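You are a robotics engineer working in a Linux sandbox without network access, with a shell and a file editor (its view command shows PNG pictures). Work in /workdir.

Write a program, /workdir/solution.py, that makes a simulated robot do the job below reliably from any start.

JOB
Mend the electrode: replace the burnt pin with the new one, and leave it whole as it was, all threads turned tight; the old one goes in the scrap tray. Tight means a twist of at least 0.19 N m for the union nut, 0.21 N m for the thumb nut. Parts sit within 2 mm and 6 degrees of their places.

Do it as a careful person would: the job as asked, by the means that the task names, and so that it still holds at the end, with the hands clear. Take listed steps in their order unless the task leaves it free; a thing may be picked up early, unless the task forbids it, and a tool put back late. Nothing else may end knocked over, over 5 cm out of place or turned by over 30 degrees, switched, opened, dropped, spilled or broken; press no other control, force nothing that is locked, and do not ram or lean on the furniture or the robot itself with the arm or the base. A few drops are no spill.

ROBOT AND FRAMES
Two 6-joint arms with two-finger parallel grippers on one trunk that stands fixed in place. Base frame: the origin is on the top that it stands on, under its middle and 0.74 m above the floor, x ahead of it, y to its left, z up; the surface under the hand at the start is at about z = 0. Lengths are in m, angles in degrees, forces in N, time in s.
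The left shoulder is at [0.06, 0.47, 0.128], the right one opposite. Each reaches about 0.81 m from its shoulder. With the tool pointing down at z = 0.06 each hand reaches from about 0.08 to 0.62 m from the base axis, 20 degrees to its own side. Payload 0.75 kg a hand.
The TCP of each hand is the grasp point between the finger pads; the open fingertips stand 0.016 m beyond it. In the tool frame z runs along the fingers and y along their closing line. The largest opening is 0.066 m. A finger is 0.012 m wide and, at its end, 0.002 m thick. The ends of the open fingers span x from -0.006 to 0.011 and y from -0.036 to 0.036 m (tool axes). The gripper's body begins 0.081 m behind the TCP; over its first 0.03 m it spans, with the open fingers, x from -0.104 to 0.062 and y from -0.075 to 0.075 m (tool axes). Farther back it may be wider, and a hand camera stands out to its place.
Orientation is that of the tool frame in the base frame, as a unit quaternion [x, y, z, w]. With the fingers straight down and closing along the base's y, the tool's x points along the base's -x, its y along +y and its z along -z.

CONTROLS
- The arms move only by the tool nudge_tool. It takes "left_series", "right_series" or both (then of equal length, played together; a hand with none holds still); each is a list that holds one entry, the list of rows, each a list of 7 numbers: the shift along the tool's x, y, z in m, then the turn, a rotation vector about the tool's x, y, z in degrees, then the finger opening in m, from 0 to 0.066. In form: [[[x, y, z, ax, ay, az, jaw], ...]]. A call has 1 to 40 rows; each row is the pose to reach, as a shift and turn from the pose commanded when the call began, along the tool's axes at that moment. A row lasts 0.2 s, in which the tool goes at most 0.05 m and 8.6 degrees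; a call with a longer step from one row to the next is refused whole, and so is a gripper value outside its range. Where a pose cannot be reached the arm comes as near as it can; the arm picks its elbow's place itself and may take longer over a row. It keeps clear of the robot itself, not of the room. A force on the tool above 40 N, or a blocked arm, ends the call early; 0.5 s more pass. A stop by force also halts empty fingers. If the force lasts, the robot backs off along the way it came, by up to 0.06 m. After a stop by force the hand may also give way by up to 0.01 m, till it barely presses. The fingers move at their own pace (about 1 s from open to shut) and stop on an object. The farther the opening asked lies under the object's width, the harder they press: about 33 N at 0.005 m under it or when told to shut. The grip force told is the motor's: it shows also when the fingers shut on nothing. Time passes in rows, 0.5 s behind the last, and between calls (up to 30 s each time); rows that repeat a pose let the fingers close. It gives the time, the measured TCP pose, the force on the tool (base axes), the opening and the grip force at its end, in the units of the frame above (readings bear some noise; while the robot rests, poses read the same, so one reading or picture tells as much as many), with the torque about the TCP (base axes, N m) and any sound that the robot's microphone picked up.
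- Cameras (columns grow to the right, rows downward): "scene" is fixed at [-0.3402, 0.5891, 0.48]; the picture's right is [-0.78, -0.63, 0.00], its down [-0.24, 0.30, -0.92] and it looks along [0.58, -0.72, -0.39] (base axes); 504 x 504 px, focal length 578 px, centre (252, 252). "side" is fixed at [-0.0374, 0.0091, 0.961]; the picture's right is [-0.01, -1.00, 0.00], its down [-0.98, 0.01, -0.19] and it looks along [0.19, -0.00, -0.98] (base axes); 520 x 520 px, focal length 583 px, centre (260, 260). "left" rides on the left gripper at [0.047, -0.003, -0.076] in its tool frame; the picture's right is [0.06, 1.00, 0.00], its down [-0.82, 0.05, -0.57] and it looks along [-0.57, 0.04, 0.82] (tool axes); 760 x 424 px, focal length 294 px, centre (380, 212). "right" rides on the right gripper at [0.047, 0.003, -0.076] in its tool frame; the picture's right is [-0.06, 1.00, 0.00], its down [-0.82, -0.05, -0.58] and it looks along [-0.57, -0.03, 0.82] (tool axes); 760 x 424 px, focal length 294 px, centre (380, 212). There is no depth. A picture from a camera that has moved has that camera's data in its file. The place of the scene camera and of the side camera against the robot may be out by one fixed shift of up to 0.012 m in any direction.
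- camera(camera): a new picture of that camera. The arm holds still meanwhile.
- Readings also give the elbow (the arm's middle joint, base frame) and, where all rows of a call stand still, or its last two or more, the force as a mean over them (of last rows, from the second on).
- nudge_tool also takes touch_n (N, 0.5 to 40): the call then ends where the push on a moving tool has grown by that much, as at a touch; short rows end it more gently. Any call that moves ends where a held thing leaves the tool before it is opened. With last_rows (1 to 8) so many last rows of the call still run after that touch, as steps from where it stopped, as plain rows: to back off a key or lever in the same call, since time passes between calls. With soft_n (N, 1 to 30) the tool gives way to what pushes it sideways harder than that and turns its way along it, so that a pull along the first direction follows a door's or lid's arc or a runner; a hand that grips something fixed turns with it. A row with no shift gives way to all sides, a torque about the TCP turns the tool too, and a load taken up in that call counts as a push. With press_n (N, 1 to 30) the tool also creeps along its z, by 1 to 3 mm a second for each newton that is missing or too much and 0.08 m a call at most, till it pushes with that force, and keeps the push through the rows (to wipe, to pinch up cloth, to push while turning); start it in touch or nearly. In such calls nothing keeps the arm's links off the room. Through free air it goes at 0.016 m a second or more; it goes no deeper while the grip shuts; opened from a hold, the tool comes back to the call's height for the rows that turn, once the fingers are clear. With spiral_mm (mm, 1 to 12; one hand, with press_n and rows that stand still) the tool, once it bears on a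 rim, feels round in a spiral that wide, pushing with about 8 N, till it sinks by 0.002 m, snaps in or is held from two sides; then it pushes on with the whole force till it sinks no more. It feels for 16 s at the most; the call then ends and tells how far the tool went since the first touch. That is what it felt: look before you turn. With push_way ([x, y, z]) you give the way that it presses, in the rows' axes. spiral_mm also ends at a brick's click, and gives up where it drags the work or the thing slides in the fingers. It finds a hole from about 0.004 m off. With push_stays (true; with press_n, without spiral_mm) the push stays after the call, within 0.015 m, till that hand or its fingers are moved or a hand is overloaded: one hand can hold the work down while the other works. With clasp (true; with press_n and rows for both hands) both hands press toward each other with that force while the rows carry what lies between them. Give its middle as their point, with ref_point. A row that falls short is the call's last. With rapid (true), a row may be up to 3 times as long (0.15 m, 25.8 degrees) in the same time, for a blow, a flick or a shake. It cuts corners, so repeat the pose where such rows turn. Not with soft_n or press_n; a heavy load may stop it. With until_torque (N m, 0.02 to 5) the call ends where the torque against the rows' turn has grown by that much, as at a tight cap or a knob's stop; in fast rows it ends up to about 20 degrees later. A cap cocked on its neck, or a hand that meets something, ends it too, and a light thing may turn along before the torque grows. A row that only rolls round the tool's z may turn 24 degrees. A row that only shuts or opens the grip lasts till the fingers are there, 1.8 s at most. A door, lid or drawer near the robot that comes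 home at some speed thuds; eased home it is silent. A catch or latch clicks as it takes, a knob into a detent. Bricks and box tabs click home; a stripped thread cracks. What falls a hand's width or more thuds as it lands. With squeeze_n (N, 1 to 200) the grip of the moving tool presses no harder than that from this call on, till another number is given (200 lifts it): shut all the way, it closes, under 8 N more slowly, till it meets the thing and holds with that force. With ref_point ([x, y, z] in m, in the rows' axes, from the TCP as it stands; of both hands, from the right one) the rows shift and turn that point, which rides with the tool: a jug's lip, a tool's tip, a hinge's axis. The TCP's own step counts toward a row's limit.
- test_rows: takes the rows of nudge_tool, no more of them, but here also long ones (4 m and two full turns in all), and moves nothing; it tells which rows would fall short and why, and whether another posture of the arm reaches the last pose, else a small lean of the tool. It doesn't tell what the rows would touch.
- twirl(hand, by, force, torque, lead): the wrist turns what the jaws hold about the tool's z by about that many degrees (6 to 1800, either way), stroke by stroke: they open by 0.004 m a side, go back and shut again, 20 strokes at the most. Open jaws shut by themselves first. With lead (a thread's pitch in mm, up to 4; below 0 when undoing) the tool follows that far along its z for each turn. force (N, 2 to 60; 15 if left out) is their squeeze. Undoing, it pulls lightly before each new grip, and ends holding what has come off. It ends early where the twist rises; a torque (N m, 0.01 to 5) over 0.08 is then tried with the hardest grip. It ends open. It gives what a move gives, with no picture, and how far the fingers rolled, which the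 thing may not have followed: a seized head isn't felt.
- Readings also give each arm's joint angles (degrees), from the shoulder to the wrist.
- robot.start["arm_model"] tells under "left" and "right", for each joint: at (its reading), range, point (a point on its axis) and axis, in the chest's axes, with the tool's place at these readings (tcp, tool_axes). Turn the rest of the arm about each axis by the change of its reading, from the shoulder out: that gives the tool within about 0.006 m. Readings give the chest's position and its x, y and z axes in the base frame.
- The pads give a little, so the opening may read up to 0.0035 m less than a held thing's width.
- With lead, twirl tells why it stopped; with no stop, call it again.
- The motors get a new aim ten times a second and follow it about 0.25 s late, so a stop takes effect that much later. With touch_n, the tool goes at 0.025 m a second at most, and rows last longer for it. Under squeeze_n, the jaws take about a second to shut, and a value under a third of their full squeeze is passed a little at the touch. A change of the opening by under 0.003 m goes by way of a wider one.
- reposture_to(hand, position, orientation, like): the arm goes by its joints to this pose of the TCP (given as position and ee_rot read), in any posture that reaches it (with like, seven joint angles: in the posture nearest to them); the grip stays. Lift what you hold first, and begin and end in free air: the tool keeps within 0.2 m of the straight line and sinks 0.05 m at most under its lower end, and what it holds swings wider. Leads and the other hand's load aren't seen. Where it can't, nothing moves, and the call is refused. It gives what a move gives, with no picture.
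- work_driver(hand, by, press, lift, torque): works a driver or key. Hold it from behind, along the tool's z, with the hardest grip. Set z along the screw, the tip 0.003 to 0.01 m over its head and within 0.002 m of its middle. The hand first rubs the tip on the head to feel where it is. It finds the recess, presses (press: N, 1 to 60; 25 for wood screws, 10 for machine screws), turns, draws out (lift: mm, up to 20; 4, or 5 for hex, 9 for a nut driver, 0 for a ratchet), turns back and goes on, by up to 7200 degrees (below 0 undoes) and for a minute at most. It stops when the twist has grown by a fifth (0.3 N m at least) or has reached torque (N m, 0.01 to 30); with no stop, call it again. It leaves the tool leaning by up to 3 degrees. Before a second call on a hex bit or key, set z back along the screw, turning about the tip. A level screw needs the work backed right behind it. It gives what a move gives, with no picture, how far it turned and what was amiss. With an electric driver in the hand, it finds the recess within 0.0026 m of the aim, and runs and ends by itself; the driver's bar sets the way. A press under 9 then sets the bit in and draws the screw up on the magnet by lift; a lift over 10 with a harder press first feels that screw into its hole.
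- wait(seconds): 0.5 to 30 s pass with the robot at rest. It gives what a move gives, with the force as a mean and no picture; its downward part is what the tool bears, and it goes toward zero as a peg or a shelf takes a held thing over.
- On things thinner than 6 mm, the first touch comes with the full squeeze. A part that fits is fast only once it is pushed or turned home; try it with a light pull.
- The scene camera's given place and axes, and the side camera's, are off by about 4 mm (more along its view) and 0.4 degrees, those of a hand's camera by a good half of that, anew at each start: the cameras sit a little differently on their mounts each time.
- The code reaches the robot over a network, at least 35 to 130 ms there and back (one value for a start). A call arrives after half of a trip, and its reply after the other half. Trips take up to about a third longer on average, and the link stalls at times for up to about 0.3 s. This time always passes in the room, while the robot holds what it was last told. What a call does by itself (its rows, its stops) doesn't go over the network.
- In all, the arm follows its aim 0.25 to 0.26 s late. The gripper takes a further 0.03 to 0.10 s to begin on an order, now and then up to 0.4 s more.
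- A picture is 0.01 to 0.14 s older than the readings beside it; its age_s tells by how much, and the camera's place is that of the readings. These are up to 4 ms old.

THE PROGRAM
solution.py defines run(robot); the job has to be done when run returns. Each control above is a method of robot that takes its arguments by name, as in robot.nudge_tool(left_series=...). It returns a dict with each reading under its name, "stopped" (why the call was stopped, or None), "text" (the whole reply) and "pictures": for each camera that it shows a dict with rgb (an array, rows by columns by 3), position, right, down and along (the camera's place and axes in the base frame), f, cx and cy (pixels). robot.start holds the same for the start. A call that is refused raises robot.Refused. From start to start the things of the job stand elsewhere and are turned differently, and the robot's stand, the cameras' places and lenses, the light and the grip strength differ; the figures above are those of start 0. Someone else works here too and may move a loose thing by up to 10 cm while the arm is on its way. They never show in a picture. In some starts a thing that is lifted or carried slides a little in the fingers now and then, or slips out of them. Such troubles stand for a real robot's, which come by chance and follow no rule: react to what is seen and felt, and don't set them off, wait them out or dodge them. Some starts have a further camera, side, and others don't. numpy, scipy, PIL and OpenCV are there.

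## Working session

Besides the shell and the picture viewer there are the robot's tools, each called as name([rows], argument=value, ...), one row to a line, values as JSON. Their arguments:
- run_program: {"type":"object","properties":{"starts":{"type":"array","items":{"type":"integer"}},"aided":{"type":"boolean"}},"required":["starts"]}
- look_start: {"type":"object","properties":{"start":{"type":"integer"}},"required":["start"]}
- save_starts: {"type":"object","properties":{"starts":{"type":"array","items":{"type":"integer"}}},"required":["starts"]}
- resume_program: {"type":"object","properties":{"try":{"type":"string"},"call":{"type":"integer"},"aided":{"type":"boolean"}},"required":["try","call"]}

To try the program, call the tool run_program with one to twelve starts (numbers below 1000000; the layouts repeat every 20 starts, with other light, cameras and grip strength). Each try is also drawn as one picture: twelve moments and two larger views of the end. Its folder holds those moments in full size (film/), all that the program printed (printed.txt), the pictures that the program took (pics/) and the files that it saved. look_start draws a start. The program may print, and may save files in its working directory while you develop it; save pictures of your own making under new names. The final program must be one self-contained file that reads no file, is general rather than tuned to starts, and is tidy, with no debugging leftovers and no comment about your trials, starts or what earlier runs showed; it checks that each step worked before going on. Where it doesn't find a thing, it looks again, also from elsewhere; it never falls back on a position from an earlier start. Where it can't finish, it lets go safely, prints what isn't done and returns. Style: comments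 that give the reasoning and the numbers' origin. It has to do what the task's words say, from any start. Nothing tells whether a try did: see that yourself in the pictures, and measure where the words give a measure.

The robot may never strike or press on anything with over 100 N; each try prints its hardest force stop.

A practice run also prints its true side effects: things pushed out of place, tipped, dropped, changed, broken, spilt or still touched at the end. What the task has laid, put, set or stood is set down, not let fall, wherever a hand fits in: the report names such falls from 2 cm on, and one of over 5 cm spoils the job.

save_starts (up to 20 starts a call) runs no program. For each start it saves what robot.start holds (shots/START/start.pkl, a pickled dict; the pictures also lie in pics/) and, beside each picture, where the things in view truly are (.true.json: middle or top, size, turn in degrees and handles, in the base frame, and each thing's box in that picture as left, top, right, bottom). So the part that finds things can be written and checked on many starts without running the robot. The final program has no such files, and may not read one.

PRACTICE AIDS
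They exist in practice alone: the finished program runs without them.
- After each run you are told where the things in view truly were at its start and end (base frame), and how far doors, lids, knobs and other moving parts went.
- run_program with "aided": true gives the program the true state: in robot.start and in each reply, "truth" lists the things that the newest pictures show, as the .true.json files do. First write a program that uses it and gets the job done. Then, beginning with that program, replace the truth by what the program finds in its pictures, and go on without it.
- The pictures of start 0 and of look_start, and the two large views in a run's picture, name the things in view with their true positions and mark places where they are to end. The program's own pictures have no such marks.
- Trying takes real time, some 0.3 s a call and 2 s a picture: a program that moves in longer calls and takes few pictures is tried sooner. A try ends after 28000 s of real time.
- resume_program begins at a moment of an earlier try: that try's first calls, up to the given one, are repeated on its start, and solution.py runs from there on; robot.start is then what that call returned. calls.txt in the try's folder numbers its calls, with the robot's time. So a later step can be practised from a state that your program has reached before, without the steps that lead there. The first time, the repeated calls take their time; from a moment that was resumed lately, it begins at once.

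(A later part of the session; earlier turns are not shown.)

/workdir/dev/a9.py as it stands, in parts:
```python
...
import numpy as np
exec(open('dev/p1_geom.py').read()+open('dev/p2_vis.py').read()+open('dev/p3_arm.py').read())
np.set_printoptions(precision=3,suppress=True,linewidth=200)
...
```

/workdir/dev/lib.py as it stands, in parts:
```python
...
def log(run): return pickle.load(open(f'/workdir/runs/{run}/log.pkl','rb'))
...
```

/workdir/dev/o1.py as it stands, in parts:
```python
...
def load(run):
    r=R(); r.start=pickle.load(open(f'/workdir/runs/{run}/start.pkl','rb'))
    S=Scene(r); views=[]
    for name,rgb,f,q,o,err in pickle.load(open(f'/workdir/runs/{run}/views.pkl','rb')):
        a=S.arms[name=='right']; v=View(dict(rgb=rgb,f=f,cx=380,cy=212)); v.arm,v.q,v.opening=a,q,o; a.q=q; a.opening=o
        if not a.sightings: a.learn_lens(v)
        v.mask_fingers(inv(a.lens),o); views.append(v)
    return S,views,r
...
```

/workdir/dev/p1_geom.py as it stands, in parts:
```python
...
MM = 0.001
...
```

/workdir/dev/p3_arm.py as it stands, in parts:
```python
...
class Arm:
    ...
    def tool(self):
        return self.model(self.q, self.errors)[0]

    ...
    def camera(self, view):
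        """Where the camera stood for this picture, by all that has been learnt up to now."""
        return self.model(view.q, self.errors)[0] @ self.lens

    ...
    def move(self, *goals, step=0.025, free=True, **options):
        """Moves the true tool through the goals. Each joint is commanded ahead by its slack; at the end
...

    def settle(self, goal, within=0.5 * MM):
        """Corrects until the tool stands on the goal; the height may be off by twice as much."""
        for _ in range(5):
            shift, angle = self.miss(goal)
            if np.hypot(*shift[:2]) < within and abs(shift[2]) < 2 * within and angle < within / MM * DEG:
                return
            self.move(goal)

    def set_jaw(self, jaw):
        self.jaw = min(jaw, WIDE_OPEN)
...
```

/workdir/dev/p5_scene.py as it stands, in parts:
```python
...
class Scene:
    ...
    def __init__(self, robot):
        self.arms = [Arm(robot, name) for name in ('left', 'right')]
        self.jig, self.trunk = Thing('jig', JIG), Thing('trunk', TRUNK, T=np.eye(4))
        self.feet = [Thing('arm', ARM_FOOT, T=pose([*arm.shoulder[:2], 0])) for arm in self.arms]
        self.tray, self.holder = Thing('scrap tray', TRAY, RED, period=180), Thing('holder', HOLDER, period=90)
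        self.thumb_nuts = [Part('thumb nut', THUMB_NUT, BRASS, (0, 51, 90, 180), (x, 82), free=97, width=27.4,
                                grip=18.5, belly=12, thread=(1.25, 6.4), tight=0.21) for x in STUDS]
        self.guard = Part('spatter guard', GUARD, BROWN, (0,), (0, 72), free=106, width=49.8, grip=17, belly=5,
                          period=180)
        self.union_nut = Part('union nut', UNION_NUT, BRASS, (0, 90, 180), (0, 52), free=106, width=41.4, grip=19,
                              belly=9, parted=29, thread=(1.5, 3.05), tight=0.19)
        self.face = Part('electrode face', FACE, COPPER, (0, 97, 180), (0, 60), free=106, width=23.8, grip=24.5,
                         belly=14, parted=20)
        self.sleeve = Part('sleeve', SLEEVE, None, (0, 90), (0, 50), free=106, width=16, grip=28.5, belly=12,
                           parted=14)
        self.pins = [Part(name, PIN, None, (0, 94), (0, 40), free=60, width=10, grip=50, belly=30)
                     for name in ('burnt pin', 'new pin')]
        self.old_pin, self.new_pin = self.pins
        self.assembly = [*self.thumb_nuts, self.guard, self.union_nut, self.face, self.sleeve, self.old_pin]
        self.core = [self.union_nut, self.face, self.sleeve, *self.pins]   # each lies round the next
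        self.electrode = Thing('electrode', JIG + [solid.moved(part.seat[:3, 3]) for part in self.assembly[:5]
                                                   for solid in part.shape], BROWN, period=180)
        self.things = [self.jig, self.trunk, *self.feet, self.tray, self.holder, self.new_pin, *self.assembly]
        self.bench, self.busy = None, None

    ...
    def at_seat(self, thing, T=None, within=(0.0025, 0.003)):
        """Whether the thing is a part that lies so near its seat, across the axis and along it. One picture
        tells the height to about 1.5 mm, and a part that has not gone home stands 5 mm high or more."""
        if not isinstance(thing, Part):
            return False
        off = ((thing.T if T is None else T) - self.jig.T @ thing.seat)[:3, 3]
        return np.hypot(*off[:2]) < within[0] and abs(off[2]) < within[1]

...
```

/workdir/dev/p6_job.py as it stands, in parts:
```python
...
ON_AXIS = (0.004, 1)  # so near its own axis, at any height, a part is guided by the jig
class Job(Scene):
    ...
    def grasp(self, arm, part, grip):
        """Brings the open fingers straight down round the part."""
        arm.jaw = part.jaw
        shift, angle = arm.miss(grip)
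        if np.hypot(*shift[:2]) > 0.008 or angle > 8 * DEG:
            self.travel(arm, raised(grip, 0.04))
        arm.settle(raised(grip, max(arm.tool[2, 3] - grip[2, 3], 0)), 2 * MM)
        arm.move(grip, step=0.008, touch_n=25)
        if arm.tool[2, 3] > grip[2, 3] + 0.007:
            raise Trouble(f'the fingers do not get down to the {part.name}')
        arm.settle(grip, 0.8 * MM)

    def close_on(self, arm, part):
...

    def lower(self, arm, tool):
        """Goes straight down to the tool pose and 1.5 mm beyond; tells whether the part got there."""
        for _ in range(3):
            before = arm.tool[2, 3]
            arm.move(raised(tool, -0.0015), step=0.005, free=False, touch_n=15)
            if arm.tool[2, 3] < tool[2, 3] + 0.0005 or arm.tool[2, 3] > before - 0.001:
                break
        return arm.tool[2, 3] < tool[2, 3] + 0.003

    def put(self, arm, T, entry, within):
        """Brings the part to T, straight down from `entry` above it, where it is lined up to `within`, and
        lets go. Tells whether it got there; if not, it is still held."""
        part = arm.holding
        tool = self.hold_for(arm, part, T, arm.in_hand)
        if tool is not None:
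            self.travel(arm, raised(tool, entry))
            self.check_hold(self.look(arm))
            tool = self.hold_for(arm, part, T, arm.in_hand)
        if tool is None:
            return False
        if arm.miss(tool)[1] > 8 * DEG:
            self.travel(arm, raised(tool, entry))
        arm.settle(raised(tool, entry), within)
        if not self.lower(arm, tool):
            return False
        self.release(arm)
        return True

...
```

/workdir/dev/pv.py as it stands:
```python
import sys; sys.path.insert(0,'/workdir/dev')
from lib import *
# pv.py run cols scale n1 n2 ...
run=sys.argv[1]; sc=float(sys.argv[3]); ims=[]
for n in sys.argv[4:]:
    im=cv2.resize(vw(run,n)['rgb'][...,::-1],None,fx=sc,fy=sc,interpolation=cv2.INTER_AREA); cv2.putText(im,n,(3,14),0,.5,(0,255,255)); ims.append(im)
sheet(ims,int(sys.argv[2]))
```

```bash
cd /workdir; for s in 22 25 32 33; do echo "== $s"; grep -v "sight\|checkpoint\|calibrated\|measure True\|SEARCH\|as much as was asked" runs/029_start$s/dev.txt | cut -c1-165 | sed -n '3,60p'; done
```

```text
== 22
27 66s closed right new pin 8.7 yaw 0 lean 0 belly [ 2.5  0.  20.2]
29 71s DROP new pin at [ 211.8 -189.5  100.7] tilt 0.6 err [0.8 0.5 0.7] true tilt 0 yaw -90.0
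dropped new pin; trying again
36 84s inspect True [ 211.6 -189.6   39.7] new pin at [ 208.9 -190.6   48.3] tilt 0.5 err [-1.1 -0.6 11.3] true tilt 0 yaw -101.0
41 98s closed right new pin 8.7 yaw 0 lean 0 belly [ 2.3  0.  22.1]
44 104s hold 0.13 157 belly [ 3.1 -0.  26.4] shift [ 0.8 -0.   4.3] turn [-0.2 -2.8  0. ] new pin at [ 208.1 -132.3   44.5] tilt 2.6 err [-1.9  0.7  5.5] true tilt 1
47 110s lower False entry miss [-0.5  0.6] end miss [-1.6 -0.2 -5.6] F [-2.3, -6.1, -2.7]
50 116s hold 0.13 161 belly [ 2.4 -0.  28. ] shift [-0.7 -0.   1.6] turn [-0.2  0.8 -0. ] new pin at [ 258.8 -129.9   48.7] tilt 1.0 err [-1.2  0.1  3.7] true tilt 2
52 121s lower False entry miss [0.1 1.2] end miss [ 0.2 -2.4 -3.4] F [-0.5, -0.8, 2.4]
55 127s hold 0.10 159 belly [ 2.  -0.2 29.1] shift [-0.5 -0.1  1.1] turn [0.2 0.6 0. ] new pin at [257.2 -80.2  44. ] tilt 0.8 err [ 0.2 -0.2  2. ] true tilt 1 yaw -
57 132s lower True entry miss [-0.7  1.2] end miss [-0.8 -1.2 -2. ] F [-0.8, -1.7, 2.4]
61 137s ===== 1
66 145s closed right new pin 9.0 yaw 0 lean 0 belly [ 3.5 -0.  21.1]
68 149s DROP new pin at [259.8 -78.   86.4] tilt 0.3 err [-0.2  0.   0.4] true tilt 1 yaw -102.0
dropped new pin; trying again
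75 162s inspect False [259.9 -78.   33. ] 
81 178s inspect True [ 230.8 -100.7   19.4] new pin at [ 224.6 -105.1    6.2] tilt 93.6 err [ 0.6 -1.1 -0.8] true tilt 94 yaw -50.0
83 184s STAND_UP new pin at [ 225.1 -105.7    6.4] tilt 93.5 err [ 1.1 -1.7 -0.6] true tilt 94 yaw -50.0
83 184s DRAG new pin at [ 225.1 -105.7    6.4] tilt 93.5 err [ 1.1 -1.7 -0.6] true tilt 94 yaw -50.0
87 196s lower True entry miss [ 0.9 -0.2] end miss [ 0.5 -0.2 -0.5] F [0.6, 2.0, 0.6]
89 203s stood new pin at [ 225.1 -105.7    6.4] tilt 93.5 err [-16.9 -23.7   0.4] true tilt 94 yaw -48.0
93 210s inspect True [252.2 -87.   33. ] new pin at [242.4 -85.3  10.1] tilt 88.4 err [ 0.4 -3.3  4.1] true tilt 94 yaw -48.0
95 215s STAND_UP new pin at [242.9 -85.5   9.8] tilt 88.5 err [ 0.9 -3.5  3.8] true tilt 94 yaw -48.0
98 225s closed right new pin 8.7 yaw 33 lean 0 belly [17.1 -0.  11.3]
101 241s hold 0.44 117 belly [15.6 -0.  13.2] shift [-1.5 -0.   1.8] turn [ 0.  -0.9  0.2] new pin at [ 328.4 -354.3   41.3] tilt 45.0 err [ 1.4 -0.3  2.3] true tilt
102 244s lower True entry miss [ 1.4 -0.4] end miss [ 1.7 -2.9 -0.3] F [-4.0, -0.9, 4.0]
104 249s stood new pin at [ 328.1 -351.9   29.4] tilt 43.9 err [ 6.1  4.1 22.4] true tilt 94 yaw -47.0
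108 257s inspect False [ 347.3 -339.4   33. ] 
114 272s inspect True [ 323.7 -358.7    6.1] new pin at [ 324.4 -356.6    4.9] tilt 93.4 err [ 2.4 -0.6 -2.1] true tilt 94 yaw -47.0
116 275s STAND_UP new pin at [ 324.1 -355.6    4. ] tilt 93.6 err [ 2.1  0.4 -3. ] true tilt 94 yaw -47.0
120 STOPPED stopped in row 2 (right hand): the force on the tool passed its limit at 46 N (the reading
121 STOPPED stopped in row 4 (right hand): the force on the tool passed its limit at 40 N (the reading
122 STOPPED stopped in row 4 (right hand): the force on the tool passed its limit at 45 N (the reading
124 293s closed right new pin 8.7 yaw 34 lean 46 belly [ 6.8  0.  13.8]
128 305s hold 0.41 146 belly [ 7.5 -0.  17.2] shift [ 0.7 -0.   3.4] turn [-0.  23.9 -0. ] new pin at [ 328.4 -355.2   39.8] tilt 25.0 err [-2.6 -3.2  0.8] true tilt
131 315s lower True entry miss [ 0.7 -0.2] end miss [0.4 0.2 0.8] F [4.1, 1.0, -1.2]
133 319s stood new pin at [ 330.2 -355.9   32.2] tilt 0.1 err [16.2 -0.9 25.2] true tilt 94 yaw -82.0
137 326s inspect True [ 330.2 -355.8   33. ] new pin at [ 314.5 -355.8    5.5] tilt 94.9 err [ 0.5 -0.8 -1.5] true tilt 94 yaw -82.0
139 330s STAND_UP new pin at [ 315.  -355.2    5. ] tilt 95.0 err [ 1.  -0.2 -2. ] true tilt 94 yaw -82.0
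144 STOPPED stopped in row 3 (right hand): the force on the tool passed its limit at 47 N (the reading
146 STOPPED stopped in row 3 (right hand): the force on the tool passed its limit at 48 N (the reading
147 348s closed right new pin 8.7 yaw -1 lean 45 belly [15.2  0.   3.9]
150 360s hold 0.22 156 belly [12.1 -0.2  4.6] shift [-3.1 -0.2  0.6] turn [-0.1  0.4 -0.2] new pin at [ 333.  -354.9   43.4] tilt 6.6 err [ 1.  -0.9  0.4] true tilt 
152 364s lower True entry miss [0.6 0.1] end miss [1.6 0.1 0.2] F [4.3, 4.0, 3.5]
154 369s stood new pin at [ 329.8 -358.2   33.6] tilt 7.6 err [-3.2 -4.2  0.6] true tilt 0 yaw -113.0
158 376s inspect True [ 333.4 -355.8   33. ] new pin at [ 333.4 -355.3   33.4] tilt 0.5 err [ 0.4 -1.3  0.4] true tilt 0 yaw -113.0
163 388s closed right new pin 8.7 yaw 0 lean 0 belly [ 2.4  0.  20.7]
166 392s hold 0.40 118 belly [ 2.3 -0.  20.8] shift [-0.1 -0.   0.1] turn [-0.2  0.2  0. ] new pin at [ 330.2 -356.6   49.1] tilt 0.4 err [ 1.2 -0.6  1.1] true tilt 
169 398s lower True entry miss [-0.8 -1. ] end miss [-1.  -0.9 -1.1] F [-1.7, 0.1, 1.9]
174 408s DONE
real 534 cpu 56
== 25
27 70s closed left new pin 8.8 yaw 0 lean 0 belly [ 2.8  0.  21.5]
29 75s DROP new pin at [ 90.5 192.6  89.2] tilt 0.7 err [-0.5 -0.4  0.2] true tilt 0 yaw 90.0
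dropped new pin; trying again
36 87s inspect False [ 90.1 192.6  39.7] 
42 106s inspect True [ 80.9 162.2  34.3] new pin at [ 78.9 146.7  12.9] tilt 115.2 err [-0.1 -0.3 -1.1] true tilt 113 yaw -107.0
44 114s STAND_UP new pin at [ 79.  146.5  12.5] tilt 115.1 err [ 0.  -0.5 -1.5] true tilt 113 yaw -107.0
48 129s closed left new pin 8.5 yaw 68 lean 10 belly [ 2.4  0.  11.2]
51 149s hold 0.16 105 belly [ 3.7 -0.2 23.4] shift [ 1.4 -0.2 12.2] turn [  0.1 -24.3  -0.3] new pin at [219.5 300.9  28.2] tilt 85.7 err [-5.5  8.9 -8.8] true tilt 
there is no room on the bench for the new pin; trying again
59 200s inspect False [235.6 271.8  33. ] 
65 216s inspect True [217.8 292.   19.4] new pin at [222.6 291.7   3.3] tilt 96.4 err [ 0.6 -0.3 -3.7] true tilt 94 yaw -161.0
67 220s STAND_UP new pin at [222.  291.5   3.6] tilt 96.1 err [ 0.  -0.5 -3.4] true tilt 94 yaw -161.0
75 236s closed left new pin 8.6 yaw -60 lean 30 belly [ 4.4  0.  12.2]
78 249s hold 0.41 99 belly [ 4.5  0.  11.6] shift [ 0.1  0.  -0.6] turn [-0.2  1.8 -0.4] new pin at [174.6 221.9  47.1] tilt 18.0 err [-0.4  0.9 -0.9] true tilt 18 y
80 253s lower True entry miss [-0.3 -1.2] end miss [-0.3 -0.6  0.9] F [-2.2, 2.1, -0.2]
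82 257s stood new pin at [175.8 221.2  32.8] tilt 19.9 err [27.8  2.2 25.8] true tilt 94 yaw -96.0
86 264s inspect False [187.1 221.3  33. ] 
92 284s inspect True [145.5 221.7  19.7] new pin at [147.6 219.6   5.7] tilt 94.4 err [-0.4  0.6 -1.3] true tilt 94 yaw -96.0
94 290s STAND_UP new pin at [147.8 219.8   5.4] tilt 94.5 err [-0.2  0.8 -1.6] true tilt 94 yaw -96.0
97 301s closed left new pin 8.6 yaw -175 lean 35 belly [ 2.7  0.  12.5]
100 312s hold 0.32 134 belly [ 1.8  0.  13.2] shift [-0.9  0.   0.6] turn [ 0. -6. -0.] new pin at [171.4 229.4  48.9] tilt 5.9 err [-2.6 -0.6  0.9] true tilt 3 yaw 
103 317s lower True entry miss [-0.2  0.3] end miss [-0.7  0.7 -1.1] F [-1.9, 3.7, 2.9]
105 322s stood new pin at [171.8 229.6  34.1] tilt 0.5 err [-1.2 -1.4  1.1] true tilt 0 yaw 139.0
109 330s inspect True [172.  229.4  33. ] new pin at [172.1 230.5  32.9] tilt 0.4 err [-0.9 -0.5 -0.1] true tilt 0 yaw 139.0
114 341s closed left new pin 8.8 yaw 0 lean 0 belly [ 2.4  0.  20.9]
117 345s hold 0.54 114 belly [ 2.2  0.2 21.1] shift [-0.2  0.2  0.1] turn [-0.5  0.3 -0. ] new pin at [172.  230.3  48.9] tilt 0.4 err [-0.  -0.7 -0.1] true tilt 0 y
118 348s lower True entry miss [-1.   0.1] end miss [-0.2 -0.7  0.1] F [1.4, -2.3, 4.2]
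122 354s ===== 1
127 361s closed left new pin 8.8 yaw 0 lean 0 belly [ 2.8  0.  19.9]
129 365s DROP new pin at [172.5 231.4  81.8] tilt 0.2 err [-0.5  0.4 -0.2] true tilt 0 yaw 139.0
dropped new pin; trying again
136 377s inspect False [172.3 231.3  33. ] 
142 397s inspect True [183.9 280.6   5.8] new pin at [184.  281.    7.3] tilt 91.6 err [-1.   1.   0.3] true tilt 94 yaw 167.0
144 401s STAND_UP new pin at [183.8 280.9   7.3] tilt 91.5 err [-1.2  0.9  0.3] true tilt 94 yaw 167.0
the fingers did not close on the new pin; trying again
157 430s inspect False [176.6 248.7  33. ] 
163 448s inspect True [182.1 282.2   6.5] new pin at [183.  281.3   5.8] tilt 94.4 err [-1.   0.3 -1.2] true tilt 94 yaw 168.0
165 451s STAND_UP new pin at [182.5 281.3   6.1] tilt 94.3 err [-1.5  0.3 -0.9] true tilt 94 yaw 168.0
the fingers did not close on the new pin; trying again
179 482s inspect False [176.2 249.   33. ] 
185 500s inspect True [179.5 282.5   6.3] new pin at [178.5 284.3  12.6] tilt 84.3 err [-3.5  2.3  6.6] true tilt 94 yaw 171.0
187 504s STAND_UP new pin at [179.4 284.6  12.7] tilt 84.2 err [-2.6  2.6  6.7] true tilt 94 yaw 171.0
191 514s closed left new pin 8.6 yaw -102 lean 40 belly [12.4  0.   1.5]
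194 524s hold 0.62 137 belly [15.6  0.   6.5] shift [3.2 0.  5. ] turn [-0.5 -4.5 -0.4] new pin at [164.4 229.5  46.5] tilt 4.7 err [-1.6  0.5  0.5] true tilt 10 yaw
there is no room on the bench for the new pin; trying again
202 574s inspect True [169.3 232.4  33. ] new pin at [173.2 231.5  32.9] tilt 0.3 err [-0.8 -0.5 -0.1] true tilt 0 yaw -126.0
207 586s closed left new pin 9.0 yaw 0 lean 0 belly [ 3.2  0.  20.8]
210 592s hold 0.51 120 belly [ 2.9  0.3 20.9] shift [-0.2  0.3  0. ] turn [-0.7  0.3  0. ] new pin at [170.8 279.   50. ] tilt 0.6 err [-0.2 -0.  -0. ] true tilt 1 y
212 596s lower True entry miss [0.1 0.1] end miss [-0.8  1.1 -0.1] F [-1.3, 3.4, -2.4]
217 604s DONE
real 915 cpu 236
== 32
30 74s closed left new pin 8.9 yaw 0 lean 0 belly [ 1.4  0.  20.5]
32 78s DROP new pin at [ 41.7 190.4 100. ] tilt 0.5 err [ 1.7 -0.6  0. ] true tilt 0 yaw 90.0
dropped new pin; trying again
39 91s inspect True [ 41.9 190.4  39.7] new pin at [ 43.2 188.8  22.4] tilt 93.5 err [ 1.2 -0.2 -0.6] true tilt 94 yaw -79.0
41 98s STAND_UP new pin at [ 43.4 188.7  22.2] tilt 93.7 err [ 1.4 -0.3 -0.8] true tilt 94 yaw -79.0
47 115s closed left new pin 8.6 yaw 41 lean 45 belly [13.2 -0.   2.1]
50 126s hold 0.45 131 belly [12.5 -0.   4. ] shift [-0.7 -0.   1.9] turn [ 0.1 -0.8  0.1] new pin at [186.6 227.7  47.9] tilt 8.7 err [ 3.6 -2.3 -0.1] true tilt 8 ya
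51 129s lower True entry miss [ 1.5 -0.5] end miss [1.1 1.2 0.1] F [0.7, -1.1, 3.3]
53 133s stood new pin at [187.1 225.9  33.7] tilt 7.9 err [1.1 1.9 0.7] true tilt 0 yaw -71.0
57 141s inspect True [189.4 222.   33. ] new pin at [188.7 221.8  33. ] tilt 0.5 err [ 2.7 -2.2  0. ] true tilt 0 yaw -71.0
62 152s closed left new pin 8.6 yaw 0 lean 0 belly [ 2.3 -0.  20.2]
65 157s hold 0.52 113 belly [ 2.3  0.2 20. ] shift [-0.1  0.2 -0.2] turn [-0.5  0.1 -0. ] new pin at [187.6 220.   46.2] tilt 0.5 err [ 4.6 -2.   0.2] true tilt 1 ya
66 159s lower True entry miss [-0.6  0.3] end miss [-0.9  1.2 -0.3] F [1.4, -1.5, 7.8]
70 166s ===== 1
75 173s closed left new pin 8.6 yaw 0 lean 0 belly [ 2.5  0.  19.6]
77 177s DROP new pin at [187.2 219.3  92. ] tilt 0.2 err [ 3.2 -1.7  1. ] true tilt 0 yaw -72.0
dropped new pin; trying again
84 189s inspect False [187.2 219.3  33. ] 
90 207s inspect True [191.6 286.7   5.9] new pin at [194.3 285.7   6.5] tilt 93.9 err [ 3.3 -2.3 -0.5] true tilt 94 yaw 4.0
92 211s STAND_UP new pin at [194.2 285.2   6.5] tilt 93.8 err [ 3.2 -2.8 -0.5] true tilt 94 yaw 4.0
96 STOPPED stopped in row 3 (left hand): the force on the tool passed its limit at 55 N (the readings
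97 STOPPED stopped in row 3 (left hand): the force on the tool passed its limit at 49 N (the readings
98 STOPPED stopped in row 3 (left hand): the force on the tool passed its limit at 49 N (the readings
99 STOPPED stopped in row 4 (left hand): the force on the tool passed its limit at 48 N (the readings
100 STOPPED stopped in row 4 (left hand): the force on the tool passed its limit at 48 N (the readings
101 228s closed left new pin 8.6 yaw -87 lean 46 belly [15.8  0.   5.2]
104 239s hold 0.30 156 belly [13.8  0.   4.3] shift [-2.   0.  -0.9] turn [-0.3  2.2 -0.3] new pin at [186.1 227.6  47.3] tilt 1.3 err [ 3.1 -1.4  1.3] true tilt 4 y
107 245s lower True entry miss [ 0.9 -1.2] end miss [ 0.2  0.1 -1.2] F [-1.0, 2.0, 4.4]
109 249s stood new pin at [185.6 229.7  34.7] tilt 4.1 err [1.6 1.7 1.7] true tilt 0 yaw -2.0
113 257s inspect True [186.8 227.7  33. ] new pin at [188.  225.1  32.8] tilt 0.5 err [ 4.  -2.9 -0.2] true tilt 0 yaw -2.0
120 272s closed left new pin 8.9 yaw 0 lean 0 belly [ 2.1  0.  19.5]
123 276s hold 0.49 110 belly [ 1.9  0.2 19.6] shift [-0.2  0.2  0. ] turn [-0.6  0.3 -0. ] new pin at [187.2 220.1  45.2] tilt 0.8 err [ 4.2 -1.9  0.2] true tilt 1 y
124 279s lower True entry miss [-0.1  0.2] end miss [-0.5  1.2 -0.3] F [1.1, -3.3, 4.0]
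129 288s DONE
real 369 cpu 39
== 33
27 68s closed right new pin 9.1 yaw 120 lean 0 belly [ 2.4  0.  20.7]
29 72s DROP new pin at [ 208.5 -190.8   99.7] tilt 1.0 err [-0.5  1.2  8.7] true tilt 1 yaw -91.0
dropped new pin; trying again
36 88s inspect False [ 208.7 -191.1   39.7] 
42 108s inspect True [ 218.1 -150.2   14.1] new pin at [ 219.1 -150.5   14.2] tilt 115.4 err [ 0.1 -0.5  0.2] true tilt 113 yaw 124.0
44 114s STAND_UP new pin at [ 218.7 -149.9   13.7] tilt 115.6 err [-0.3  0.1 -0.3] true tilt 113 yaw 124.0
the fingers did not close on the new pin; trying again
54 146s inspect True [ 197.4 -170.6   39.7] new pin at [ 213.7 -154.4   18.6] tilt 107.8 err [-4.3 -4.4  4.6] true tilt 113 yaw 126.0
56 152s measure False 0.49 131 new pin at [ 213.7 -154.4   18.6] tilt 107.8 err [-4.3 -4.4  4.6] true tilt 113 yaw 126.0 moved [0. 0. 0.]
62 171s inspect True [ 217.6 -151.    14.2] new pin at [ 218.5 -150.1   13.2] tilt 115.2 err [ 0.5 -0.1 -0.8] true tilt 113 yaw 126.0
64 176s STAND_UP new pin at [ 218.1 -149.5   13. ] tilt 115.2 err [ 0.1  0.5 -1. ] true tilt 113 yaw 126.0
the fingers did not close on the new pin; trying again
74 209s inspect True [ 197.3 -170.9   39.7] new pin at [ 212.2 -155.4   21.3] tilt 108.3 err [-4.8 -4.4  7.3] true tilt 113 yaw 126.0
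76 216s measure False 0.50 131 new pin at [ 212.2 -155.4   21.3] tilt 108.3 err [-4.8 -4.4  7.3] true tilt 113 yaw 126.0 moved [0. 0. 0.]
82 235s inspect True [ 216.4 -151.    14.4] new pin at [ 217.4 -150.8   13.1] tilt 115.3 err [ 0.4  0.2 -0.9] true tilt 113 yaw 126.0
84 241s STAND_UP new pin at [ 217.2 -150.3   12.9] tilt 115.4 err [ 0.2  0.7 -1.1] true tilt 113 yaw 126.0
the fingers did not close on the new pin; trying again
95 275s inspect True [ 196.3 -171.6   39.7] new pin at [ 212.  -155.6   18.3] tilt 107.7 err [-4.  -4.6  4.3] true tilt 113 yaw 127.0
97 281s STAND_UP new pin at [ 218.1 -151.3   17.9] tilt 107.9 err [ 2.1 -0.3  3.9] true tilt 113 yaw 127.0
the fingers did not close on the new pin; trying again
Traceback (most recent call last):
  File "solution.py", line 1869, in run
    main(robot,job,first)
    ~~~~^^^^^^^^^^^^^^^^^
  File "solution.py", line 1921, in main
    job.do(step,job.new_pin)
    ~~~~~~^^^^^^^^^^^^^^^^^^
  File "solution.py", line 1731, in do
    raise Trouble(f'gave up on the {part.name}')
<run_path>.Trouble: gave up on the new pin

real 381 cpu 66
```

```bash
cd /workdir; cat > /tmp/l.py <<'E'
import pickle,sys
run,arm,a,b=sys.argv[1:5]
L=pickle.load(open(f'/workdir/runs/{run}/log.pkl','rb'))
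for n,name,k,r in L:
    if int(a)<=n<=int(b) and name=='nudge_tool': print(n,{a:(b if 'series' not in a else len(b[0])) for a,b in k.items()},r[arm+'_position'],r[arm+'_joint angles'],r[arm+'_force'],r[arm+'_opening'],(r['stopped'] or '')[:20])
E
python3 /tmp/l.py 029_start25 left 145 153; echo; python3 /tmp/l.py 029_start33 right 45 50; echo;  python3 /tmp/l.py 029_start32 left 93 102; python3 dev/pv.py 029_start33 2 0.6 42 44 52 54
```

```text
145 {'left_series': 18} [0.183, 0.2659, 0.0607] [26.0, -16.9, 0.0, 154.7, 58.6, 49.4, -119.7] [4.6, -0.1, 0.8] 0.0241 
146 {'left_series': 11, 'touch_n': 25} [0.1829, 0.2658, 0.022] [25.9, -6.7, 0.0, 157.4, 69.8, 43.7, -135.7] [-1.8, 1.4, -0.6] 0.0241 
147 {'left_series': 4} [0.1831, 0.2658, 0.022] [25.9, -6.7, 0.0, 157.4, 69.7, 43.7, -135.6] [1.1, 4.7, 1.2] 0.0238 
148 {'left_series': 4} [0.1833, 0.2658, 0.0219] [25.8, -6.6, 0.0, 157.3, 69.8, 43.8, -136.0] [-4.6, 7.1, 8.5] 0.0232 
149 {'left_series': 4} [0.1832, 0.2658, 0.0219] [25.9, -6.5, 0.0, 157.1, 69.1, 44.0, -135.5] [-4.8, 4.7, 5.7] 0.0236 
150 {'left_series': 4} [0.1834, 0.2658, 0.0219] [25.8, -6.5, 0.0, 157.3, 69.6, 43.9, -136.3] [-2.9, 3.5, 7.6] 0.0232 
151 {'left_series': 2} [0.1846, 0.2658, 0.0223] [25.7, -6.5, 0.0, 157.3, 70.0, 43.8, -136.5] [1.9, -0.6, 3.6] 0.0144 
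152 {'left_series': 2} [0.1868, 0.2658, 0.0222] [25.6, -6.5, 0.0, 157.1, 70.0, 43.5, -136.3] [-0.1, -0.4, 2.2] 0.0241 
153 {'left_series': 13} [0.1863, 0.2685, 0.0935] [25.3, -23.8, 0.0, 151.3, 51.4, 55.1, -109.3] [-2.2, 0.0, 1.8] 0.0245 

45 {'right_series': 29} [0.2103, -0.1692, 0.073] [61.6, 10.5, 0.0, 108.2, 3.2, 73.0, -163.2] [0.5, 0.7, 0.4] 0.0238 
46 {'right_series': 10, 'touch_n': 25} [0.2107, -0.1685, 0.0342] [61.7, 14.6, 0.0, 110.9, 3.1, 66.2, -163.4] [-2.3, -3.0, 3.6] 0.0238 
47 {'right_series': 2} [0.2112, -0.1687, 0.0342] [61.6, 14.6, 0.0, 110.9, 3.1, 66.2, -163.3] [-0.6, -1.7, -0.1] 0.0129 
48 {'right_series': 2} [0.2116, -0.1687, 0.0342] [61.6, 14.6, 0.0, 110.9, 3.1, 66.2, -163.3] [-0.3, -1.3, 0.7] 0.0227 
49 {'right_series': 11} [0.2134, -0.1672, 0.0908] [61.5, 9.6, 0.0, 105.6, 2.8, 76.6, -162.6] [5.8, 9.5, 0.8] 0.0227 
50 {'right_series': 37} [0.2035, -0.1741, 0.1041] [63.6, 2.2, 0.0, 111.9, 0.8, 70.5, 3.6] [5.1, 8.7, -0.1] 0.0658 

93 {'left_series': 18} [0.1892, 0.2726, 0.0567] [24.5, -22.1, 0.0, 162.7, 73.7, 41.1, -122.5] [-0.5, -2.1, 0.2] 0.0244 
94 {'left_series': 4} [0.1882, 0.2747, 0.0568] [24.2, -22.7, 0.0, 162.7, 71.9, 41.3, -120.6] [0.8, 0.9, 0.3] 0.0244 
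95 {'left_series': 11, 'touch_n': 25} [0.1895, 0.2745, 0.0209] [23.9, -9.9, 0.0, 165.4, 90.9, 39.2, -145.3] [-2.4, -0.1, -0.7] 0.0248 stopped in row 9 (le
96 {'left_series': 4} [0.1896, 0.2746, 0.0209] [23.7, -9.8, 0.0, 165.4, 90.9, 39.4, -145.4] [-1.5, -1.3, 0.4] 0.0248 stopped in row 3 (le
97 {'left_series': 4} [0.1899, 0.2746, 0.0209] [23.6, -9.7, 0.0, 165.4, 91.0, 39.5, -145.7] [-2.0, 0.2, 1.8] 0.0248 stopped in row 3 (le
98 {'left_series': 4} [0.1903, 0.2747, 0.0209] [23.3, -9.5, 0.0, 165.4, 91.2, 39.7, -146.1] [-1.2, -1.8, 0.7] 0.0248 stopped in row 3 (le
99 {'left_series': 4} [0.1903, 0.2747, 0.021] [23.4, -9.6, 0.0, 165.6, 91.7, 39.6, -146.5] [-4.1, -1.1, 2.2] 0.0244 stopped in row 4 (le
100 {'left_series': 4} [0.1907, 0.2747, 0.021] [23.2, -9.4, 0.0, 165.4, 91.5, 39.8, -146.2] [-2.4, -0.9, 0.6] 0.0244 stopped in row 4 (le
101 {'left_series': 2} [0.191, 0.2749, 0.0213] [23.0, -9.4, 0.0, 165.4, 91.5, 39.9, -146.2] [-1.4, 0.1, 0.1] 0.0086 
102 {'left_series': 9} [0.1898, 0.2755, 0.0396] [23.5, -17.0, 0.0, 164.5, 81.5, 39.9, -132.7] [-2.4, 1.8, -1.7] 0.0086 
```

```bash
cd /workdir; cat > solution.py <<'E'
def run(robot):
    for c in ('left','right'):
        r=robot.camera(camera=c); print([(t['centre'],t['tilt']) for t in r['truth'] if t['name']=='new pin'])
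E
```

```text
(no output)
```

resume_program(try="029_start33", call=46, aided=true)

```text
start 33: the program ran to its end; ended at 125 s after 2 calls; force stops 0; side effects: none; picture: runs/030_start33/film.png
truly, at the start (base frame, m): new pin middle [0.21, -0.19, 0.037], turned -90.0 degrees; copper electrode face middle [0.15, 0.0, 0.074], turned -90.0 degrees; spatter guard middle [0.15, 0.0, 0.077], turned -90.0 degrees; union nut middle [0.15, 0.0, 0.061], turned -90.0 degrees; thumb nut middle [0.15, 0.058, 0.091], turned -90.0 degrees; thumb nut middle [0.15, -0.058, 0.091], turned -90.0 degrees; burnt pin middle [0.15, 0.0, 0.073], turned -90.0 degrees; scrap tray top [0.21, 0.26, 0.004], turned -87.0 degrees; leaflet middle [0.358, -0.111, 0.133], turned -97.0 degrees; scrap tray middle [0.21, 0.26, 0.014], turned -87.0 degrees
truly, at the end (base frame, m): new pin middle [0.219, -0.15, 0.014], turned 124.0 degrees; copper electrode face middle [0.15, 0.0, 0.074], turned -90.0 degrees; spatter guard middle [0.15, 0.0, 0.077], turned -90.0 degrees; union nut middle [0.15, 0.0, 0.061], turned -90.0 degrees; thumb nut middle [0.15, 0.058, 0.091], turned -90.0 degrees; thumb nut middle [0.15, -0.058, 0.091], turned -90.0 degrees; burnt pin middle [0.15, 0.0, 0.073], turned -90.0 degrees; scrap tray top [0.21, 0.26, 0.004], turned -87.0 degrees; leaflet middle [0.358, -0.111, 0.133], turned -97.0 degrees; scrap tray middle [0.21, 0.26, 0.014], turned -87.0 degrees
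[([0.219, -0.15, 0.014], 113)]
[([0.219, -0.15, 0.014], 113)]
```

resume_program(try="029_start25", call=150, aided=true)

```text
start 25: the program ran to its end; ended at 415 s after 2 calls; force stops 0; side effects: none; picture: runs/031_start25/film.png
truly, at the start (base frame, m): new pin middle [0.09, 0.19, 0.037], turned 90.0 degrees; copper electrode face middle [0.15, 0.0, 0.074], turned 90.0 degrees; spatter guard middle [0.15, 0.0, 0.077], turned 90.0 degrees; union nut middle [0.15, 0.0, 0.061], turned 90.0 degrees; thumb nut middle [0.15, -0.058, 0.091], turned 90.0 degrees; thumb nut middle [0.15, 0.058, 0.091], turned 90.0 degrees; burnt pin middle [0.15, 0.0, 0.073], turned 90.0 degrees; scrap tray top [0.09, -0.26, 0.004], turned 93.0 degrees; scrap tray middle [0.09, -0.26, 0.014], turned 93.0 degrees
truly, at the end (base frame, m): new pin middle [0.185, 0.28, 0.007], turned 167.0 degrees; copper electrode face middle [0.15, 0.0, 0.074], turned 90.0 degrees; spatter guard middle [0.15, 0.0, 0.077], turned 90.0 degrees; union nut middle [0.15, 0.0, 0.061], turned 90.0 degrees; thumb nut middle [0.15, -0.058, 0.091], turned 90.0 degrees; thumb nut middle [0.15, 0.058, 0.091], turned 90.0 degrees; burnt pin middle [0.15, 0.0, 0.073], turned 90.0 degrees; scrap tray top [0.09, -0.26, 0.004], turned 93.0 degrees; scrap tray middle [0.09, -0.26, 0.014], turned 93.0 degrees
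[([0.185, 0.28, 0.007], 94)]
[([0.185, 0.28, 0.007], 94)]
```

```bash
cd /workdir; ls runs/030_start33/pics runs/031_start25/pics; python3 - <<'E'
import cv2,glob,numpy as np
a=cv2.imread(sorted(glob.glob('/workdir/runs/030_start33/pics/*right.png'))[-1]); b=cv2.imread(sorted(glob.glob('/workdir/runs/031_start25/pics/*left.png'))[-1])
cv2.imwrite('/tmp/m.png',np.vstack([a,b]))
E
```

```text
runs/030_start33/pics:
063_left.json
063_left.png
064_right.json
064_right.png

runs/031_start25/pics:
182_left.json
182_left.png
183_right.json
183_right.png
```

View /tmp/m.png

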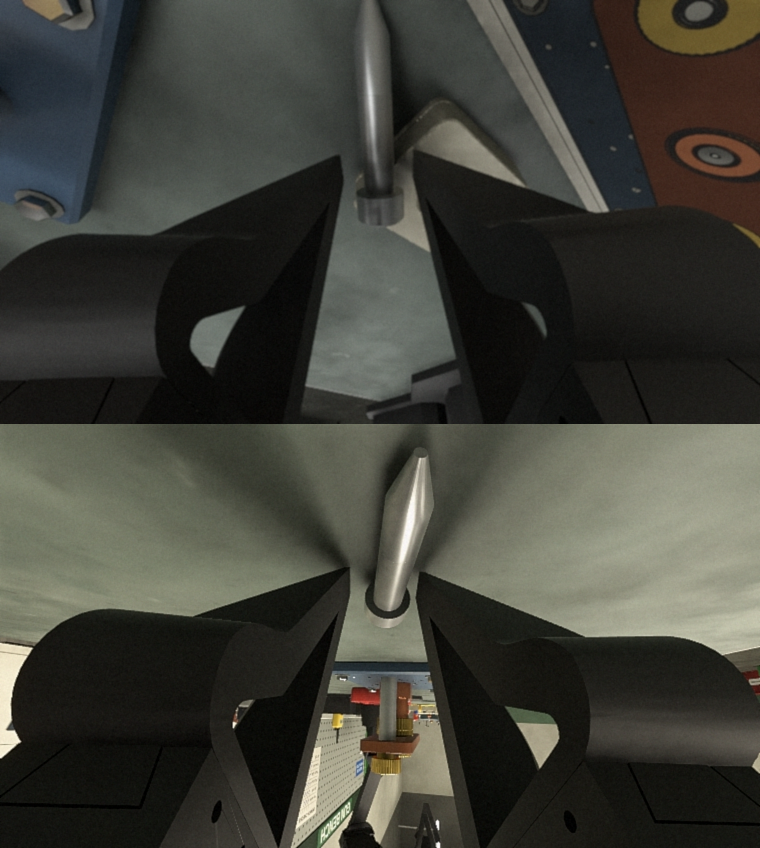

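```bash
cd /workdir; python3 - <<'E'
def rep(p,old,new):
    s=open(p).read(); assert s.count(old)==1,(p,old); open(p,'w').write(s.replace(old,new))
rep('dev/p5_scene.py',"grip=50, belly=30)","grip=50, belly=45)")
rep('dev/p3_arm.py','''    def settle(self, goal, within=0.5 * MM):
        """Corrects until the tool stands on the goal; the height may be off by twice as much."""
''','''    def settle(self, goal, within, **options):
        """Corrects until the tool stands on the goal or touches; the height may be off by twice as much."""
''')
rep('dev/p3_arm.py','''                return
            self.move(goal)
''','''                return
            if not self.move(goal, **options):
                return
''')
rep('dev/p6_job.py',"        arm.settle(grip, 0.8 * MM)\n","        arm.settle(grip, 0.8 * MM, touch_n=25)\n")
rep('dev/p6_job.py','''    def lower(self, arm, tool):
        """Goes straight down to the tool pose and 1.5 mm beyond; tells whether the part got there."""
''','''    def lower(self, arm, tool):
        """Goes straight down to the tool pose and 1.5 mm beyond; tells how far above it the hand was held up."""
''')
rep('dev/p6_job.py',"        return arm.tool[2, 3] < tool[2, 3] + 0.003\n","        return arm.tool[2, 3] - tool[2, 3]\n")
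rep('dev/p6_job.py',"        if not self.lower(arm, tool):\n","        # A part that has not gone home on the jig stands 5 mm high or more; on the bench, what could be in\n        # the way is at least as thick as the guard.\n        if self.lower(arm, tool) > (0.003 if self.at_seat(part, T, ON_AXIS) else 0.007):\n")
E
grep -n "settle(" dev/p[0-9]*.py; cat dev/o10.py
```

```text
dev/p3_arm.py:279:    def settle(self, goal, within, **options):
dev/p6_job.py:125:        arm.settle(raised(grip, max(arm.tool[2, 3] - grip[2, 3], 0)), 2 * MM)
dev/p6_job.py:129:        arm.settle(grip, 0.8 * MM, touch_n=25)
dev/p6_job.py:181:                arm.settle(partway, 0.8 * MM)
dev/p6_job.py:225:        arm.settle(raised(tool, 0.01), MM)
dev/p6_job.py:275:        arm.settle(raised(tool, entry), within)
dev/p6_job.py:322:        arm.settle(fingers_down((self.jig.T @ nut.seat)[:3, 3] + height * UP, yaw_of(arm.tool)) @ pose([-offset, 0, 0]),
# offline: check_hold on all hold views
import sys,re,time; sys.path.insert(0,'/workdir/dev')
from lib import *
from multiprocessing import Pool
def one(a):
    run,n,old=a
    job,_,_=loads(open(f'/workdir/runs/{run}/ck_15.pkl','rb').read()); job.pins=[job.old_pin,job.new_pin]
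    d=vw(run,n); w=mkview(d); arm=w.arm=[x for x in job.arms if x.name==d['arm']][0]; w.q=arm.q=d['q']; arm.errors=d['errors']
    if d['holding'] is None: return None
    part=arm.holding=job.things[d['holding']]; arm.in_hand=d['in_hand']
    class R: truth=d['truth']
    t0=time.time(); out=[]
    before=apply(d['base']@arm.tool@arm.in_hand,part.middle); t=truth(R,part.name,before)
    if not t: return None
    job.check_hold(w); T=d['base']@arm.tool@arm.in_hand
    return dict(run=run,n=n,name=part.name,before=(before-t['centre'])*1000,after=(apply(T,part.middle)-t['centre'])*1000,tilt=tilt_of(T)/DEG-t['tilt'],time=time.time()-t0,old=old)
J=[]
for f in sorted(glob.glob(f'/workdir/runs/{sys.argv[1]}*/dev.txt')):
    run=f.split('/')[-2]
    if not glob.glob(f'/workdir/runs/{run}/ck_15.pkl'): continue
    for l in open(f):
        m=re.match(r'(\d+) \d+s hold .*err \[(.*?)\]',l)
        if m: J.append((run,int(m[1]),np.array(m[2].split(),float)))
with Pool(2) as p: D=[r for r in p.map(one,J) if r]
print(len(D),'mean time',np.mean([r['time'] for r in D]))
for nm in sorted({r['name'] for r in D}):
    E=np.array([np.r_[r['after'],r['tilt'],r['old']] for r in D if r['name']==nm]); print(nm,len(E),'rms new',np.sqrt((E**2).mean(0))[:4].round(2).tolist(),'old',np.sqrt((E**2).mean(0))[4:].round(2).tolist())
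for r in D:
    if np.abs(r['after']).max()>2.8 or np.abs(r['before']).max()>4.5 or np.abs(r['after']-r['old']).max()>1: print(r['run'],r['n'],r['name'],'before',r['before'],'old',r['old'],'new',r['after'],round(r['tilt']))
```

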